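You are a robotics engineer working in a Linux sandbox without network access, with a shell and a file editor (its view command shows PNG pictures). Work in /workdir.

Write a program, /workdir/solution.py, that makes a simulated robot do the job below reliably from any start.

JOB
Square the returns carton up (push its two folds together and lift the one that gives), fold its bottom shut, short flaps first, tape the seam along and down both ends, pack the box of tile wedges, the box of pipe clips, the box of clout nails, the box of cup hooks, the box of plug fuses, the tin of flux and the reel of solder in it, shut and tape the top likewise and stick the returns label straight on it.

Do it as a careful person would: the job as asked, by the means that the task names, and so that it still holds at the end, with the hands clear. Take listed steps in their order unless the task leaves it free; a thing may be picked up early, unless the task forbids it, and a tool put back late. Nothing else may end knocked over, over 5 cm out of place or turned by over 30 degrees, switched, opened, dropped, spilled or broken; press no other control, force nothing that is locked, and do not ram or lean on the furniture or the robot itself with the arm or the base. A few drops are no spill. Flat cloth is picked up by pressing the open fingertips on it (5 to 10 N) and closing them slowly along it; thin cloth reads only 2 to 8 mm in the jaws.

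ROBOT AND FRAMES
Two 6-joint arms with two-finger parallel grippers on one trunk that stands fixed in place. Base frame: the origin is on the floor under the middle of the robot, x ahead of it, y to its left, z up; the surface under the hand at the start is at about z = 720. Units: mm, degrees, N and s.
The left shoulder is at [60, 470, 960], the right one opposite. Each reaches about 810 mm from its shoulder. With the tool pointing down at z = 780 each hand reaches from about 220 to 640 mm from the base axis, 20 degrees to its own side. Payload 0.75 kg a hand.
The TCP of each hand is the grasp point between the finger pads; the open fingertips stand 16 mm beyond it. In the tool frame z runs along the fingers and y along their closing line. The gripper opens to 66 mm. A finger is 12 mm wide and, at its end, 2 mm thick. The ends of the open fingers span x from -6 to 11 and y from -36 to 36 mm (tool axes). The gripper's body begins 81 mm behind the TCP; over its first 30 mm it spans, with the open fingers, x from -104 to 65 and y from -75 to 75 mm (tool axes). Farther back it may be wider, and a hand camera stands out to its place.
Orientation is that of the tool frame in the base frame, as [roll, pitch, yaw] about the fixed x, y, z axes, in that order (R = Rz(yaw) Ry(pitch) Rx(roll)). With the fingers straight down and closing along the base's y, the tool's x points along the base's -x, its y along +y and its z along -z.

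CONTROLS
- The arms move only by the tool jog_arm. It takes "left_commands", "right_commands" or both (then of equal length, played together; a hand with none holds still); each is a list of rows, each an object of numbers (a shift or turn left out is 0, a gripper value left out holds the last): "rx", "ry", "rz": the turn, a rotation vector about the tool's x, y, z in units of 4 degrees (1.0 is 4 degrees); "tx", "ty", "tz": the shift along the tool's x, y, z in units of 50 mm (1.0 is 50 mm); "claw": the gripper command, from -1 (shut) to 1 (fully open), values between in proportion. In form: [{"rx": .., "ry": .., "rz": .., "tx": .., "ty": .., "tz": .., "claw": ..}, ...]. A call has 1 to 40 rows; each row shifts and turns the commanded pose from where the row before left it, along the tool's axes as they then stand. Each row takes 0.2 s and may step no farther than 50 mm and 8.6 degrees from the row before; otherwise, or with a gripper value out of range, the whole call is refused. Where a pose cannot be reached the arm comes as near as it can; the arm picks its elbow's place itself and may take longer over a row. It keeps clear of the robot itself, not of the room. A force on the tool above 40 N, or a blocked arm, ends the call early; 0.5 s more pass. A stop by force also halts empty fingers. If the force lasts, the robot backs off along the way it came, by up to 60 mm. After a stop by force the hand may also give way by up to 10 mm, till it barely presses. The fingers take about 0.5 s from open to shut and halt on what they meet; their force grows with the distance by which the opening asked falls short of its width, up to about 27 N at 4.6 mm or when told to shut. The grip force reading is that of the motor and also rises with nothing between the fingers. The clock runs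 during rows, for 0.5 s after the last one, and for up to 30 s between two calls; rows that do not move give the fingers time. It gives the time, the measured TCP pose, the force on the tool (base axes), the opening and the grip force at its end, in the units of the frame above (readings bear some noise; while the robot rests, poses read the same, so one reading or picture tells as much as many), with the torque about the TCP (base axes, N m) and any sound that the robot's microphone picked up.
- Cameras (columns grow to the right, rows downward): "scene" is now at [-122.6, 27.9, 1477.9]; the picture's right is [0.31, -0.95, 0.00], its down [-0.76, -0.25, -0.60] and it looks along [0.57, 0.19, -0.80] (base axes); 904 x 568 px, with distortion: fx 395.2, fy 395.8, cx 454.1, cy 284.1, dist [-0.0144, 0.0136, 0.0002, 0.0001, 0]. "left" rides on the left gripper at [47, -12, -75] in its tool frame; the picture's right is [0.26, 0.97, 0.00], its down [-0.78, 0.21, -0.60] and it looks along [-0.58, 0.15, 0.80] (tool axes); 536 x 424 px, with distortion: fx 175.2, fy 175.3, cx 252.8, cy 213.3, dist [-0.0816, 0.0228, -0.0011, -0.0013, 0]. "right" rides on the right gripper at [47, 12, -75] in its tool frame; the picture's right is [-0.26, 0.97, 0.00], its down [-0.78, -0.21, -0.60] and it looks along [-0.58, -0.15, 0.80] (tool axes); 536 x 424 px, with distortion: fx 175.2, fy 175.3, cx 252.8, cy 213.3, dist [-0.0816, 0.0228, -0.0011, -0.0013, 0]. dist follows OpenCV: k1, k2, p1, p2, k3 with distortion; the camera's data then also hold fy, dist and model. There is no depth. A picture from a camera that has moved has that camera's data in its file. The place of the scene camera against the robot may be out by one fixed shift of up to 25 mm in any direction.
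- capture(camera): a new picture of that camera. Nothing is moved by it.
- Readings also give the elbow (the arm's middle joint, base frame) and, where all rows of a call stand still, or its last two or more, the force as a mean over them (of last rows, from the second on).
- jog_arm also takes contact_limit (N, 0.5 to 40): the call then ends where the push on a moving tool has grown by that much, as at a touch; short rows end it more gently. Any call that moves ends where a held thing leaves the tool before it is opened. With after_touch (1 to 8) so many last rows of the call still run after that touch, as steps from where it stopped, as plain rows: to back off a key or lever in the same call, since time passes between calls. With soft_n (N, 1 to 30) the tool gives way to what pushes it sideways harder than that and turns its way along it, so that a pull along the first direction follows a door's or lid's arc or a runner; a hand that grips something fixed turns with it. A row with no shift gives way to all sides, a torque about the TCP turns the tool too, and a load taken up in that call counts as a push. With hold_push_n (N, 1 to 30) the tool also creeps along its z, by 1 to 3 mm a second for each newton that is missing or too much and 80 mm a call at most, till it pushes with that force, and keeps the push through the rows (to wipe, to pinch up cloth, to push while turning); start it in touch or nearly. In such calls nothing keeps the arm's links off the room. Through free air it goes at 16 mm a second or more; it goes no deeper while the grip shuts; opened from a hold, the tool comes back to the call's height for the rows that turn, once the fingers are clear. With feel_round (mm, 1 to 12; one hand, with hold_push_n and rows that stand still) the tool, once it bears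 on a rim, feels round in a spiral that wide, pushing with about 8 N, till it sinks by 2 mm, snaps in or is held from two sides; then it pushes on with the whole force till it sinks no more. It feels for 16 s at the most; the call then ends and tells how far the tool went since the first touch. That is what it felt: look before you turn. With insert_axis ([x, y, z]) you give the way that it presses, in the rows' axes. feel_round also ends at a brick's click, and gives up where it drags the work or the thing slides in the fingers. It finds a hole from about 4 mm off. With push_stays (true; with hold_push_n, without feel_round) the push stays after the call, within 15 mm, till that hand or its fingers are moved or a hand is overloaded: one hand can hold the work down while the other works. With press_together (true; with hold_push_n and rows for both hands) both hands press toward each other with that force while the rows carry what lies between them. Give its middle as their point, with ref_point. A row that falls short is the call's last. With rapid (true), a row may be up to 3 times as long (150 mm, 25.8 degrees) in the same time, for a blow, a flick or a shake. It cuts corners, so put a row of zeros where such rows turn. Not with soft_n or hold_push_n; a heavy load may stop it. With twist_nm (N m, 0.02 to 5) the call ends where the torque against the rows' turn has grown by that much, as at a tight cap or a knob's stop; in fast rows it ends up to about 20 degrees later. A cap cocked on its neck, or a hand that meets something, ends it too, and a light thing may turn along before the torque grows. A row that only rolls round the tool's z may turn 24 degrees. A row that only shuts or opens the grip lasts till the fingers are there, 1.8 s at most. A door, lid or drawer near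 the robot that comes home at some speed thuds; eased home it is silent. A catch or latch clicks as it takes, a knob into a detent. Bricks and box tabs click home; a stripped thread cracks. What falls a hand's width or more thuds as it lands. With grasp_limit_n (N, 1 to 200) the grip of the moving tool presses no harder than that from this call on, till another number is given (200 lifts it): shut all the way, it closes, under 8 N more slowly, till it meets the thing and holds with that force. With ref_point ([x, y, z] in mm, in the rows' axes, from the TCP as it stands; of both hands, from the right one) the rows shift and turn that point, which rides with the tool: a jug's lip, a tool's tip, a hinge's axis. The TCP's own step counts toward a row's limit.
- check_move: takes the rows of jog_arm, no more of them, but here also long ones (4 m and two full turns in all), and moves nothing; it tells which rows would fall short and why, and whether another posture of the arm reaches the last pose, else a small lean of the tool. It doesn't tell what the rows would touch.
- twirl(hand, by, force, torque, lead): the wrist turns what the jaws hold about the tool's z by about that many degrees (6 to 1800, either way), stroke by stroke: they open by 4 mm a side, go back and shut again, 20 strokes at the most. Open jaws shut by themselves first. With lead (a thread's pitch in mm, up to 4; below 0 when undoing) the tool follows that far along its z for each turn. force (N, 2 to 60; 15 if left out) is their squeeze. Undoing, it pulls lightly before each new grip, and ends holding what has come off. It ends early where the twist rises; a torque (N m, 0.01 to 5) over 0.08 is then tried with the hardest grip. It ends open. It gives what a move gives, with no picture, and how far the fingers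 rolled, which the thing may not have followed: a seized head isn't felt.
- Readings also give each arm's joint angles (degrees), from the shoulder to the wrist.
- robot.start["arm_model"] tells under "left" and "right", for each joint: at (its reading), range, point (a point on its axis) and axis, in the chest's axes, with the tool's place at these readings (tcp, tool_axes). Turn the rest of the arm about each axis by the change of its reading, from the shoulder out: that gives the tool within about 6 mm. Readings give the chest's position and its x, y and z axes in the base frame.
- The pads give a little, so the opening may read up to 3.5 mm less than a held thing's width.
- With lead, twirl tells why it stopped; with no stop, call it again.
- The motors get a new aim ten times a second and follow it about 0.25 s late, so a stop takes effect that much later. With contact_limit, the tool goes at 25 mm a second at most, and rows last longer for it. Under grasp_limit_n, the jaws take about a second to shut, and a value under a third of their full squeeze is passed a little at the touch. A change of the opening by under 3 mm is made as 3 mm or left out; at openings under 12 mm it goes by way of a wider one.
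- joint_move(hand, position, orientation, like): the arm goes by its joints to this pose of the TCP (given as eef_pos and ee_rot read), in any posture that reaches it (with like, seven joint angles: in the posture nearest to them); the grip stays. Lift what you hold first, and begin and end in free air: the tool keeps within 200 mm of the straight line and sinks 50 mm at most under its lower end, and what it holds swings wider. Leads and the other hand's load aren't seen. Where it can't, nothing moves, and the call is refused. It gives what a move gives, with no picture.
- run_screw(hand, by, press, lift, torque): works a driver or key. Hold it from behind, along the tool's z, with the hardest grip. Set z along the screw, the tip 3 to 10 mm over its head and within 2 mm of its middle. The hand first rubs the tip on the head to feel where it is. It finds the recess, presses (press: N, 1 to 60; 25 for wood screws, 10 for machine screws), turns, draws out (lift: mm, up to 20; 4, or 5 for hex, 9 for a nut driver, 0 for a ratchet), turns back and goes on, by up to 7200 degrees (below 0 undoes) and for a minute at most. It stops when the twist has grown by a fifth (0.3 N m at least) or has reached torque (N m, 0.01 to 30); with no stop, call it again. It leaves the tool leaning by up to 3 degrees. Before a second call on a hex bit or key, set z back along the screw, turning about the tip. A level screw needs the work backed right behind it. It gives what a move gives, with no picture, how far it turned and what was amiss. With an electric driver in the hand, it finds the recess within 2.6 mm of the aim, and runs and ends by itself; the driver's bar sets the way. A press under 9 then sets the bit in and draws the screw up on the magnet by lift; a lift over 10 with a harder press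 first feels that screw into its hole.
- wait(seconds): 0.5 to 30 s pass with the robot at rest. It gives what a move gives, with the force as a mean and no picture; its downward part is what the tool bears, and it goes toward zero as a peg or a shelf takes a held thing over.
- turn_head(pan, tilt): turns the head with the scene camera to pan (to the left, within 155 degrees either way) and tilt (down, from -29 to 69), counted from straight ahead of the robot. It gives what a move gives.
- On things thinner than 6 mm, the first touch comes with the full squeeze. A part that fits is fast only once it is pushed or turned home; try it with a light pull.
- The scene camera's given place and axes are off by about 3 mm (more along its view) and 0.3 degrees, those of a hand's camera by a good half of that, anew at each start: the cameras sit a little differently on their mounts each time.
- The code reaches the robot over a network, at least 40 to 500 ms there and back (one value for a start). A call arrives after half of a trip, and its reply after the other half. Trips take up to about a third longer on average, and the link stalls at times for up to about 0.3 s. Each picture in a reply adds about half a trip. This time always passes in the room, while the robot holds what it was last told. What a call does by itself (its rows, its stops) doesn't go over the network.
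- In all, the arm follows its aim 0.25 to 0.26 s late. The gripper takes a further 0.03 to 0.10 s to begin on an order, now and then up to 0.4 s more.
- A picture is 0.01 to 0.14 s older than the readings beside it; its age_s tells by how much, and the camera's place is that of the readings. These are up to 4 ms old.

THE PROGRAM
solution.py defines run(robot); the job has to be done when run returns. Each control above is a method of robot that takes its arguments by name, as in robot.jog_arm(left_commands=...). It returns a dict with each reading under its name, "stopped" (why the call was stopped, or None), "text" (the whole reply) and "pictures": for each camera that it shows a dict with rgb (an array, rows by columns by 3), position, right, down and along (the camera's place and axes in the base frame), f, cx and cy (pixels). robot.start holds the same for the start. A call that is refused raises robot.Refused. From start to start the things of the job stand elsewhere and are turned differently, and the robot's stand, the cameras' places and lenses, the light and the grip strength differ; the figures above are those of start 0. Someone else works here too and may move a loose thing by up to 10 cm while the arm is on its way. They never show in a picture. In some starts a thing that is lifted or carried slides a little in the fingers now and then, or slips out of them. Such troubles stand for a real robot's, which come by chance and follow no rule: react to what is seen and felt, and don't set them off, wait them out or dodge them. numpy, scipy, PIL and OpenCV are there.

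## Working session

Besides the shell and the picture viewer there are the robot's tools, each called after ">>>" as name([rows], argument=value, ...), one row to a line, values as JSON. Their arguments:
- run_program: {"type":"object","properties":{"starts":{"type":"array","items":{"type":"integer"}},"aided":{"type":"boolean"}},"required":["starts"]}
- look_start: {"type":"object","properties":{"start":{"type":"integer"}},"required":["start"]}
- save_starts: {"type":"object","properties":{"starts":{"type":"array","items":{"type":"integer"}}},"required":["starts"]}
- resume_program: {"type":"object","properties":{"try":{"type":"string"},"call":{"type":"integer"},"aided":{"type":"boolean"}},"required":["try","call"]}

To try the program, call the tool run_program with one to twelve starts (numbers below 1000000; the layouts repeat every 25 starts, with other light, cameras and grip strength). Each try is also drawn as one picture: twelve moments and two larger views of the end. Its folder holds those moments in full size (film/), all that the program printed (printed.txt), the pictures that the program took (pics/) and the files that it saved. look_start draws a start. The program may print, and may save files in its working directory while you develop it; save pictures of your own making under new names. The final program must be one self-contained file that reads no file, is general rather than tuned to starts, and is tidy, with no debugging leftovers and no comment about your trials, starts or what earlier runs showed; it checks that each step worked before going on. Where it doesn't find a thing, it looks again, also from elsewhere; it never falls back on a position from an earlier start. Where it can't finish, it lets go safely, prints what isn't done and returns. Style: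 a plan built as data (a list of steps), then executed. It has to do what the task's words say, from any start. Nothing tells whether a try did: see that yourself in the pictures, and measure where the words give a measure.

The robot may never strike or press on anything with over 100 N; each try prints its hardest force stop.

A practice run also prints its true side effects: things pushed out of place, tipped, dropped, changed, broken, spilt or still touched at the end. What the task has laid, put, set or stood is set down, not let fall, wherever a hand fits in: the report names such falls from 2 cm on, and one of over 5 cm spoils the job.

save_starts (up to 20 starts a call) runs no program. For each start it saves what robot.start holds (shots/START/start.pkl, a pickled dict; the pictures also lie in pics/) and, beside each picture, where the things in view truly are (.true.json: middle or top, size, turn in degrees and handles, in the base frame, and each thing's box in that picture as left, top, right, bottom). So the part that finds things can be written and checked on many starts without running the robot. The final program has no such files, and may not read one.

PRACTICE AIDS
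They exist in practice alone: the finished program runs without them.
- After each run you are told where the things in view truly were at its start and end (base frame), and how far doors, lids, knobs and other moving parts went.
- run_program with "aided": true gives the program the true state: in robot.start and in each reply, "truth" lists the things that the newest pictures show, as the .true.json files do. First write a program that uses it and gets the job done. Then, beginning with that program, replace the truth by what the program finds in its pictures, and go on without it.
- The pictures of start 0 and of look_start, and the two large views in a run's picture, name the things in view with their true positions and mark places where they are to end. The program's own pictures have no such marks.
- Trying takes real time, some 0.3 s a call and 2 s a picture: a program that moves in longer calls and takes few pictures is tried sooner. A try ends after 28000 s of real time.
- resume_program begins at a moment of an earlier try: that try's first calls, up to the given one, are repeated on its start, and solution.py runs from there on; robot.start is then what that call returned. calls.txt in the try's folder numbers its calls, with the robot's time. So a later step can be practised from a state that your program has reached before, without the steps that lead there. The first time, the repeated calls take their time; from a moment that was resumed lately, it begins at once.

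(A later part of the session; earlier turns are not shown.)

```bash
cd /workdir; ls -la . src w; wc -l src/*.py
```

```text
.:
total 108
drwxr-xr-x  8 agent agent  4096 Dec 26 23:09 .
drwxr-xr-x 22 root  root   4096 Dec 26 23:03 ..
drwxr-xr-x  2 agent agent  4096 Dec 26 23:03 pics
drwxr-xr-x 44 agent agent  4096 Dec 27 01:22 runs
drwxr-xr-x 27 agent agent  4096 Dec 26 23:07 shots
-rw-r--r--  1 agent agent 64223 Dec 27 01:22 solution.py
drwxr-xr-x  2 agent agent  4096 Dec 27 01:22 src
drwxr-xr-x  3 agent agent  4096 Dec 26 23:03 start0
drwxr-xr-x  3 agent agent  4096 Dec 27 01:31 w

src:
total 232
drwxr-xr-x 2 agent agent  4096 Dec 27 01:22 .
drwxr-xr-x 8 agent agent  4096 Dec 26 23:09 ..
-rw-r--r-- 1 agent agent  5777 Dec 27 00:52 a_geom.py
-rw-r--r-- 1 agent agent  7653 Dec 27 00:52 b_motion.py
-rw-r--r-- 1 agent agent  8476 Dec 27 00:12 c_sight.py
-rw-r--r-- 1 agent agent 12171 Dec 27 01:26 d_space.py
-rw-r--r-- 1 agent agent  3485 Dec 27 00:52 dev.py
-rw-r--r-- 1 agent agent  1476 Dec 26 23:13 e1.py
-rw-r--r-- 1 agent agent   623 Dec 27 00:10 e10.py
-rw-r--r-- 1 agent agent  1384 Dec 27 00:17 e11.py
-rw-r--r-- 1 agent agent  2081 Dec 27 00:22 e12.py
-rw-r--r-- 1 agent agent  1867 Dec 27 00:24 e13.py
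-rw-r--r-- 1 agent agent  2565 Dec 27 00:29 e14.py
-rw-r--r-- 1 agent agent  2486 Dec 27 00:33 e15.py
-rw-r--r-- 1 agent agent  2795 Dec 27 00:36 e16.py
-rw-r--r-- 1 agent agent  3590 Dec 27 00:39 e17.py
-rw-r--r-- 1 agent agent  3207 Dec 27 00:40 e18.py
-rw-r--r-- 1 agent agent  3765 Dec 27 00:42 e19.py
-rw-r--r-- 1 agent agent  1371 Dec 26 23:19 e2.py
-rw-r--r-- 1 agent agent  6743 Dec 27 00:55 e20.py
-rw-r--r-- 1 agent agent  4481 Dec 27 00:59 e21.py
-rw-r--r-- 1 agent agent  4441 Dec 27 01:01 e22.py
-rw-r--r-- 1 agent agent  6040 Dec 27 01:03 e23.py
-rw-r--r-- 1 agent agent  5769 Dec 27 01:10 e24.py
-rw-r--r-- 1 agent agent  6234 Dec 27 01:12 e25.py
-rw-r--r-- 1 agent agent 10481 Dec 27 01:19 e26.py
-rw-r--r-- 1 agent agent 11996 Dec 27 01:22 e27.py
-rw-r--r-- 1 agent agent  1376 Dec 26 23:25 e3.py
-rw-r--r-- 1 agent agent  1663 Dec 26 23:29 e4.py
-rw-r--r-- 1 agent agent  2604 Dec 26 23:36 e5.py
-rw-r--r-- 1 agent agent  1082 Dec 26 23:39 e6.py
-rw-r--r-- 1 agent agent  1196 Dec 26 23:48 e7.py
-rw-r--r-- 1 agent agent  2932 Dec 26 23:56 e8.py
-rw-r--r-- 1 agent agent  1410 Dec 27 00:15 e9.py
-rw-r--r-- 1 agent agent  1778 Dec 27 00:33 e_carton.py
-rw-r--r-- 1 agent agent  1855 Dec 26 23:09 kin.py
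-rw-r--r-- 1 agent agent  5824 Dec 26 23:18 mot0.py
-rw-r--r-- 1 agent agent 10376 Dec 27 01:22 x1.py
-rw-r--r-- 1 agent agent  1165 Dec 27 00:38 x2.py

w:
total 2760
drwxr-xr-x 3 agent agent   4096 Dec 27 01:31 .
drwxr-xr-x 8 agent agent   4096 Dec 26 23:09 ..
-rw-r--r-- 1 agent agent 798991 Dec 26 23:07 all0.jpg
-rw-r--r-- 1 agent agent 605636 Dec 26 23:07 all18.jpg
-rw-r--r-- 1 agent agent 847496 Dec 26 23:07 all9.jpg
-rwxr-xr-x 1 agent agent    668 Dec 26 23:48 b.sh
-rw-r--r-- 1 agent agent   2193 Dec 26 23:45 ba.py
-rw-r--r-- 1 agent agent   1479 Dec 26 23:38 boxfit.py
-rw-r--r-- 1 agent agent   1137 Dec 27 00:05 caltest.py
-rw-r--r-- 1 agent agent   1155 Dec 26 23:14 cm.py
drwxr-xr-x 2 agent agent  12288 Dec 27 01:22 dry
-rw-r--r-- 1 agent agent   1986 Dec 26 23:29 dry.py
-rw-r--r-- 1 agent agent   1843 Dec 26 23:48 dry2.py
-rw-r--r-- 1 agent agent   2978 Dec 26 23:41 feat.py
-rw-r--r-- 1 agent agent   1511 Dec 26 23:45 jfit.py
-rw-r--r-- 1 agent agent   1330 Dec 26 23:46 kp.py
-rw-r--r-- 1 agent agent   1595 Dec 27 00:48 lay.py
-rwxr-xr-x 1 agent agent    293 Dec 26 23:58 lg.sh
-rw-r--r-- 1 agent agent   1451 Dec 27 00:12 lib.py
-rw-r--r-- 1 agent agent 180848 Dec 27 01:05 m.jpg
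-rw-r--r-- 1 agent agent 164691 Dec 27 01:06 m.png
-rw-r--r-- 1 agent agent  97924 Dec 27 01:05 m1.jpg
-rw-r--r-- 1 agent agent    829 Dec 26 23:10 mont.py
-rw-r--r-- 1 agent agent   1563 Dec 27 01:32 s1.txt
-rw-r--r-- 1 agent agent    906 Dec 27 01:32 s2.txt
-rw-r--r-- 1 agent agent   1881 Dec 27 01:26 sites.py
-rw-r--r-- 1 agent agent   1354 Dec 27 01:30 sites2.py
-rw-r--r-- 1 agent agent   1476 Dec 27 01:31 sites3.py
-rw-r--r-- 1 agent agent    936 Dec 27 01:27 slots.py
-rw-r--r-- 1 agent agent    729 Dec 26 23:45 trail.py
-rw-r--r-- 1 agent agent   4910 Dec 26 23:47 vis.py
-rw-r--r-- 1 agent agent   1063 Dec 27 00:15 z.py
   187 src/a_geom.py
   166 src/b_motion.py
   165 src/c_sight.py
   241 src/d_space.py
    51 src/dev.py
    24 src/e1.py
    10 src/e10.py
    24 src/e11.py
    28 src/e12.py
    26 src/e13.py
    44 src/e14.py
    39 src/e15.py
    39 src/e16.py
    52 src/e17.py
    48 src/e18.py
    54 src/e19.py
    24 src/e2.py
    84 src/e20.py
    61 src/e21.py
    61 src/e22.py
    82 src/e23.py
    78 src/e24.py
    85 src/e25.py
   130 src/e26.py
   140 src/e27.py
    22 src/e3.py
    27 src/e4.py
    49 src/e5.py
    24 src/e6.py
    21 src/e7.py
    36 src/e8.py
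    26 src/e9.py
    40 src/e_carton.py
    42 src/kin.py
   102 src/mot0.py
   122 src/x1.py
    17 src/x2.py
  2471 total
```

```bash
cd /workdir; cat src/a_geom.py src/b_motion.py
```

```text
import itertools
import math
from collections import namedtuple

import cv2
import numpy as np
from scipy import ndimage, optimize, sparse
from scipy.spatial import distance

# ---------------------------------------------------------------- geometry

X, Y, Z = np.eye(3)
TABLE = 720.0


class Trouble(Exception):
    """A step did not work out."""


class OutOfReach(Trouble):
    """An arm cannot follow a path."""


def vec(*a):
    return np.array(a, float)


def norm(v):
    return float(np.linalg.norm(v))


def unit(v):
    return np.asarray(v, float) / np.linalg.norm(v)


def cos_sin(deg):
    return math.cos(math.radians(deg)), math.sin(math.radians(deg))


def wrap(deg, period=360):
    return (deg + period / 2) % period - period / 2


def rot_x(deg):
    c, s = cos_sin(deg)
    return np.array([[1, 0, 0], [0, c, -s], [0, s, c]])


def rot_y(deg):
    c, s = cos_sin(deg)
    return np.array([[c, 0, s], [0, 1, 0], [-s, 0, c]])


def rot_z(deg):
    c, s = cos_sin(deg)
    return np.array([[c, -s, 0], [s, c, 0], [0, 0, 1]])


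def from_rotvec(deg):
    return cv2.Rodrigues(np.radians(np.asarray(deg, float)))[0]


def to_rotvec(R):
    v = vec(R[2, 1] - R[1, 2], R[0, 2] - R[2, 0], R[1, 0] - R[0, 1]) / 2
    s, c = norm(v), (np.trace(R) - 1) / 2
    if s < 1e-4:
        return np.degrees(v if c > 0 else cv2.Rodrigues(R)[0].ravel())
    return v * math.degrees(math.atan2(s, c)) / s


def from_euler(e):
    return rot_z(e[2]) @ rot_y(e[1]) @ rot_x(e[0])


def to_euler(R):
    yaw = math.degrees(math.atan2(R[1, 0], R[0, 0]))
    B = rot_z(-yaw) @ R
    return [math.degrees(math.atan2(-B[1, 2], B[1, 1])), math.degrees(math.atan2(-B[2, 0], B[0, 0])), yaw]


def heading(v):
    return math.degrees(math.atan2(v[1], v[0]))


def frame(z, x=None, y=None):
    """Axes with the given z, and x or y as near to the given direction as can be."""
    z = unit(z)
    if y is None:
        y = np.cross(z, x)
    x = unit(np.cross(y, z))
    return np.column_stack([x, np.cross(z, x), z])


class Pose(namedtuple('Pose', 'p R')):
    """A place and its axes, or a stack of them. pose @ pose chains them, pose @ points maps points."""

    def __matmul__(self, other):
        if isinstance(other, Pose):
            return Pose(self.p + (self.R @ other.p[..., None])[..., 0], self.R @ other.R)
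        return self.p + (self.R @ np.asarray(other, float)[..., None])[..., 0]

    def inverse(self):
        return Pose(-self.R.T @ self.p, self.R.T)

    def local(self, points):
        return (np.asarray(points, float) - self.p) @ self.R

    def shifted(self, d):
        return Pose(self.p + d, self.R)

    def ahead(self, mm):
        return Pose(self.p + mm * self.R[..., 2], self.R)

    def toward(self, other, f):
        return Pose(self.p + f * (other.p - self.p), self.R @ from_rotvec(f * to_rotvec(self.R.T @ other.R)))

    def angle_to(self, other):
        return norm(to_rotvec(self.R.T @ other.R))


def stack(poses):
    return Pose(np.array([pose.p for pose in poses]), np.array([pose.R for pose in poses]))


def turned(R):
    return Pose(np.zeros(R.shape[:-1]), R)


WORLD = turned(np.eye(3))
DOWN = frame(-Z, y=Y)
TIP = 16.0


def tips_at(point, R):
    """The tool pose that puts the middle of the fingertips at a point."""
    return Pose(np.asarray(point, float) - TIP * R[..., 2], R)


# ---------------------------------------------------------------- kinematics

SIDES = ('left', 'right')
SIGN = {'left': 1, 'right': -1}
SHOULDER = {side: vec(60, 470 * SIGN[side], 960) for side in SIDES}
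UPPER, UPPER_BEND, FORE, HAND = math.hypot(300, 60), math.degrees(math.atan2(60, 300)), 300.0, 199.7
LIMITS = np.array([[-175, 175], [-104, 70], [2, 178], [-175, 175], [-105, 126], [-175, 175]], float)
Links = namedtuple('Links', 'tool elbow wrist axes')


def links(side, q):
    s = -SIGN[side]
    waist = rot_z(s * q[0])
    elbow = SHOULDER[side] + waist @ rot_y(q[1] + UPPER_BEND)[:, 2] * UPPER
    fore = waist @ rot_y(q[1] + q[2])
    wrist = elbow + fore[:, 2] * FORE
    rolled = fore @ rot_z(s * q[3])
    R = rolled @ rot_y(q[4]) @ rot_z(s * q[5])
    axes = np.array([s * Z, waist[:, 1], waist[:, 1], s * fore[:, 2], rolled[:, 1], s * R[:, 2]])
    return Links(Pose(wrist + R[:, 2] * HAND, R), elbow, wrist, axes)


def jacobian(side, q):
    """Shift (mm) and turn (rad) of the tool per radian of each joint."""
    k = links(side, q)
    origins = np.array([SHOULDER[side], SHOULDER[side], k.elbow, k.wrist, k.wrist, k.wrist])
    return np.vstack([np.cross(k.axes, k.tool.p - origins).T, k.axes.T])


def postures(side, pose):
    """Joint angles for a pose, or a stack, with the elbow up: one set for each way of bending the wrist; NaN if none."""
    s = -SIGN[side]
    x, y, z = (pose.p - pose.R[..., 2] * HAND - SHOULDER[side]).T
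    d = np.sqrt(x * x + y * y + z * z)
    d = np.where((d > 60) & (d < UPPER + FORE - 0.5), d, np.nan)
    yaw, lean = np.arctan2(y, x), np.arctan2(np.hypot(x, y), z)
    shoulder = lean - np.arccos((UPPER ** 2 + d * d - FORE ** 2) / (2 * UPPER * d)) - math.radians(UPPER_BEND)
    pitch = lean + np.arccos((FORE ** 2 + d * d - UPPER ** 2) / (2 * FORE * d))
    cy, sy, cp, sp = np.cos(yaw), np.sin(yaw), np.cos(pitch), np.sin(pitch)
    fore = np.array([[cy * cp, -sy, cy * sp], [sy * cp, cy, sy * sp], [-sp, 0 * sp, cp]]).T
    W = fore @ pose.R
    bend = np.arccos(np.clip(W[..., 2, 2], -1, 1))
    return np.degrees([np.array([s * yaw, shoulder, pitch - shoulder, s * np.arctan2(f * W[..., 1, 2], f * W[..., 0, 2]),
                                 f * bend, s * np.arctan2(f * W[..., 2, 1], -f * W[..., 2, 0])]).T for f in (1, -1)])


def margin(q):
    """Degrees to the nearest joint limit."""
    return np.nan_to_num(np.minimum(q - LIMITS[:, 0], LIMITS[:, 1] - q).min(-1), nan=-1)

# ---------------------------------------------------------------- moving the arms

STIFFNESS = vec(75, 265, 227, 80, 150, 12)
SAG = vec(0, 0.17, 0.09, 0.8, 0.4, 0)
FRICTION = vec(0.16, 0.2, 0.06, 0.25, 0.2, 0.22)
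LOAD_FRICTION = vec(0, 0.09, 0.11, 0, 0, 0)
OPEN, SHUT = 66.0, 0.0
NO_PUSH = np.zeros(3)
Way = namedtuple('Way', 'pose opening push', defaults=(None, NO_PUSH))
Knot = namedtuple('Knot', 'q opening push', defaults=(None, NO_PUSH))
Load = namedtuple('Load', 'balls weight centre point up')
NO_LOAD = Load(np.zeros((0, 4)), 0.0, np.zeros(3), TIP * Z, None)


def gravity_torques(side, q):
    k = links(side, q)
    fore = unit(k.wrist - k.elbow)
    masses = [(0.8, (SHOULDER[side] + k.elbow) / 2, 2), (0.45, k.elbow + 120 * fore, 3),
              (0.35, k.wrist - 40 * fore, 4), (0.8, k.wrist + 85 * k.tool.R[:, 2], 6)]
    origins = [SHOULDER[side], SHOULDER[side], k.elbow, k.wrist, k.wrist, k.wrist]
    out = np.zeros(6)
    for mass, at, joints in masses:
        for i in range(joints):
            arm, axis = at - origins[i], k.axes[i]
            out[i] += 9.81e-3 * mass * (arm[0] * axis[1] - arm[1] * axis[0])
    return out


class Arm:
    """One arm: turns true tool poses into commands and readings into true poses."""

    def __init__(self, side):
        self.side = side
        self.zero, self.base, self.mount = np.zeros(6), np.zeros(3), np.zeros(6)
        self.sent = self.aim = self.q = None
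        self.load, self.borne = NO_LOAD, 0.0
        self.drag, self.push, self.opening = np.zeros(6), np.zeros(3), OPEN

    def read(self, reply):
        side = self.side
        self.q = np.delete(reply[side + '_joint angles'], 2)
        self.raw = Pose(vec(*reply[side + '_eef_pos']), from_euler(reply[side + '_ee_rot']))
        self.force = vec(*reply[side + '_contact_force'])
        self.width = reply[side + '_gripper_width']

    def restart(self):
        """Takes the measured pose for the commanded one, as the robot does after a stop."""
        self.sent, self.aim = self.raw, self.q
        self.drag, self.push = np.zeros(6), np.zeros(3)

    def true_pose(self, q):
        return links(self.side, q + self.zero).tool.shifted(self.base)

    @property
    def pose(self):
        return self.true_pose(self.q)

    @property
    def goal(self):
        return self.true_pose(self.aim)

    def options(self, pose):
        return postures(self.side, pose.shifted(-self.base)) - self.zero

    def solve(self, pose, near):
        q = min(self.options(pose), key=lambda a: np.abs(a - near).sum())
        if margin(q) < 1:
            raise OutOfReach(f'the {self.side} hand cannot reach {pose.p.round()}')
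        return q

    def command(self, q, drag, push):
        """Joint aims that make the soft joints stand at q while the tool bears its load and pushes with a force."""
        weight, R, lift = gravity_torques(self.side, q), links(self.side, q).tool.R, self.borne * Z
        torque = np.cross(R @ self.load.point, push) + np.cross(R @ self.load.centre, lift)
        give = np.degrees(jacobian(self.side, q).T @ np.append(push + lift, torque) / 1000 / STIFFNESS)
        aim = q - SAG * weight + drag * (FRICTION + LOAD_FRICTION * np.abs(weight)) + give
        aim[2] = max(aim[2], UPPER_BEND + 6)
        return np.clip(aim, LIMITS[:, 0] + 0.5, LIMITS[:, 1] - 0.5)


class Rig:
    """The robot with both arms."""

    def __init__(self, robot):
        self.robot = robot
        self.arms = {side: Arm(side) for side in SIDES}
        self.left, self.right = self.arms['left'], self.arms['right']
        self.head_shift, self.head_mount = np.zeros(3), np.zeros(6)
        for arm in self.arms.values():
            arm.read(robot.start)
            arm.restart()

    def call(self, control, **arguments):
        reply = getattr(self.robot, control)(**arguments)
        if 'left_eef_pos' in reply:
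            for arm in self.arms.values():
                arm.read(reply)
        return reply

    def move(self, step=30, turn=6, **ways):
        """Takes one or both hands straight to a pose or Way each."""
        ways = {side: way if isinstance(way, Way) else Way(way) for side, way in ways.items()}
        count = max(max(norm(way.pose.p - self.arms[side].goal.p) / 25, way.pose.angle_to(self.arms[side].goal) / 8, 1)
                    for side, way in ways.items())
        knots = {}
        for side, way in ways.items():
            arm = self.arms[side]
            knots[side] = [Knot(arm.aim)]
            for f in np.linspace(0, 1, math.ceil(count) + 1)[1:]:
                q = arm.solve(arm.goal.toward(way.pose, f), knots[side][-1].q)
                knots[side].append(Knot(q, way.opening, arm.push + f * (way.push - arm.push)))
        self.follow(step, turn, **{side: run[1:] for side, run in knots.items()})

    def follow(self, step=30, turn=6, **knots):
        """Takes one or both arms through Knots, side by side, at most step mm and turn degrees in a row."""
        rows = {side: [] for side in knots}
        last = {side: Knot(self.arms[side].aim, None, self.arms[side].push) for side in knots}
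        for pair in zip(*knots.values()):
            target = dict(zip(knots, pair))
            count = max(self.rows_needed(side, last[side], knot, step, turn) for side, knot in target.items())
            for side, (q, opening, push) in target.items():
                rows[side] += [Knot(last[side].q + f * (q - last[side].q), opening,
                                    last[side].push + f * (push - last[side].push)) for f in np.arange(1, count + 1) / count]
            last = target
        self.play(rows)

    @staticmethod
    def rows_needed(side, a, b, step, turn):
        poses = [links(side, q).tool for q in np.linspace(a.q, b.q, 5)]
        pace = max(max(norm(u.p - v.p) / step, u.angle_to(v) / turn) for u, v in zip(poses, poses[1:]))
        return math.ceil(max(4 * pace, np.abs(b.q - a.q).max() / 8, norm(b.push - a.push) / 5, 1) - 0.05)

    def play(self, rows):
        for start in range(0, len(next(iter(rows.values()))), 40):
            commands = {side + '_commands': [self.row(self.arms[side], *r) for r in rows[side][start:start + 40]]
                        for side in rows}
            reply = self.call('jog_arm', **commands)
            short = [key for key in reply if 'out of reach' in key]
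            if reply['stopped'] or short:
                for side in rows:
                    self.arms[side].restart()
                raise Trouble(reply['stopped'] or short[0])

    @staticmethod
    def row(arm, q, opening, push):
        arm.drag = np.clip(arm.drag + (q - arm.aim) / 0.4, -1, 1)
        arm.aim, arm.push = q, push
        arm.borne += np.clip(arm.load.weight - arm.borne, -1.5, 1.5)
        delta = arm.sent.inverse() @ links(arm.side, arm.command(q, arm.drag, push)).tool
        turn = to_rotvec(delta.R)
        shift, turn = delta.p * min(1, 49 / (norm(delta.p) + 1e-9)), turn * min(1, 8.5 / (norm(turn) + 1e-9))
        arm.sent = arm.sent @ Pose(shift, from_rotvec(turn))
        row = dict(zip(('tx', 'ty', 'tz', 'rx', 'ry', 'rz'), [*(shift / 50).tolist(), *(turn / 4).tolist()]))
        if opening is not None:
            arm.opening = opening
            row['claw'] = float(2 * opening / OPEN - 1)
        return row

    def grip(self, **openings):
        """Sets the jaws' openings while the hands stay as they are."""
        self.call('jog_arm', **{side + '_commands': [{'claw': float(2 * opening / OPEN - 1)}]
                                for side, opening in openings.items()})
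        for side, opening in openings.items():
            self.arms[side].opening = opening
```

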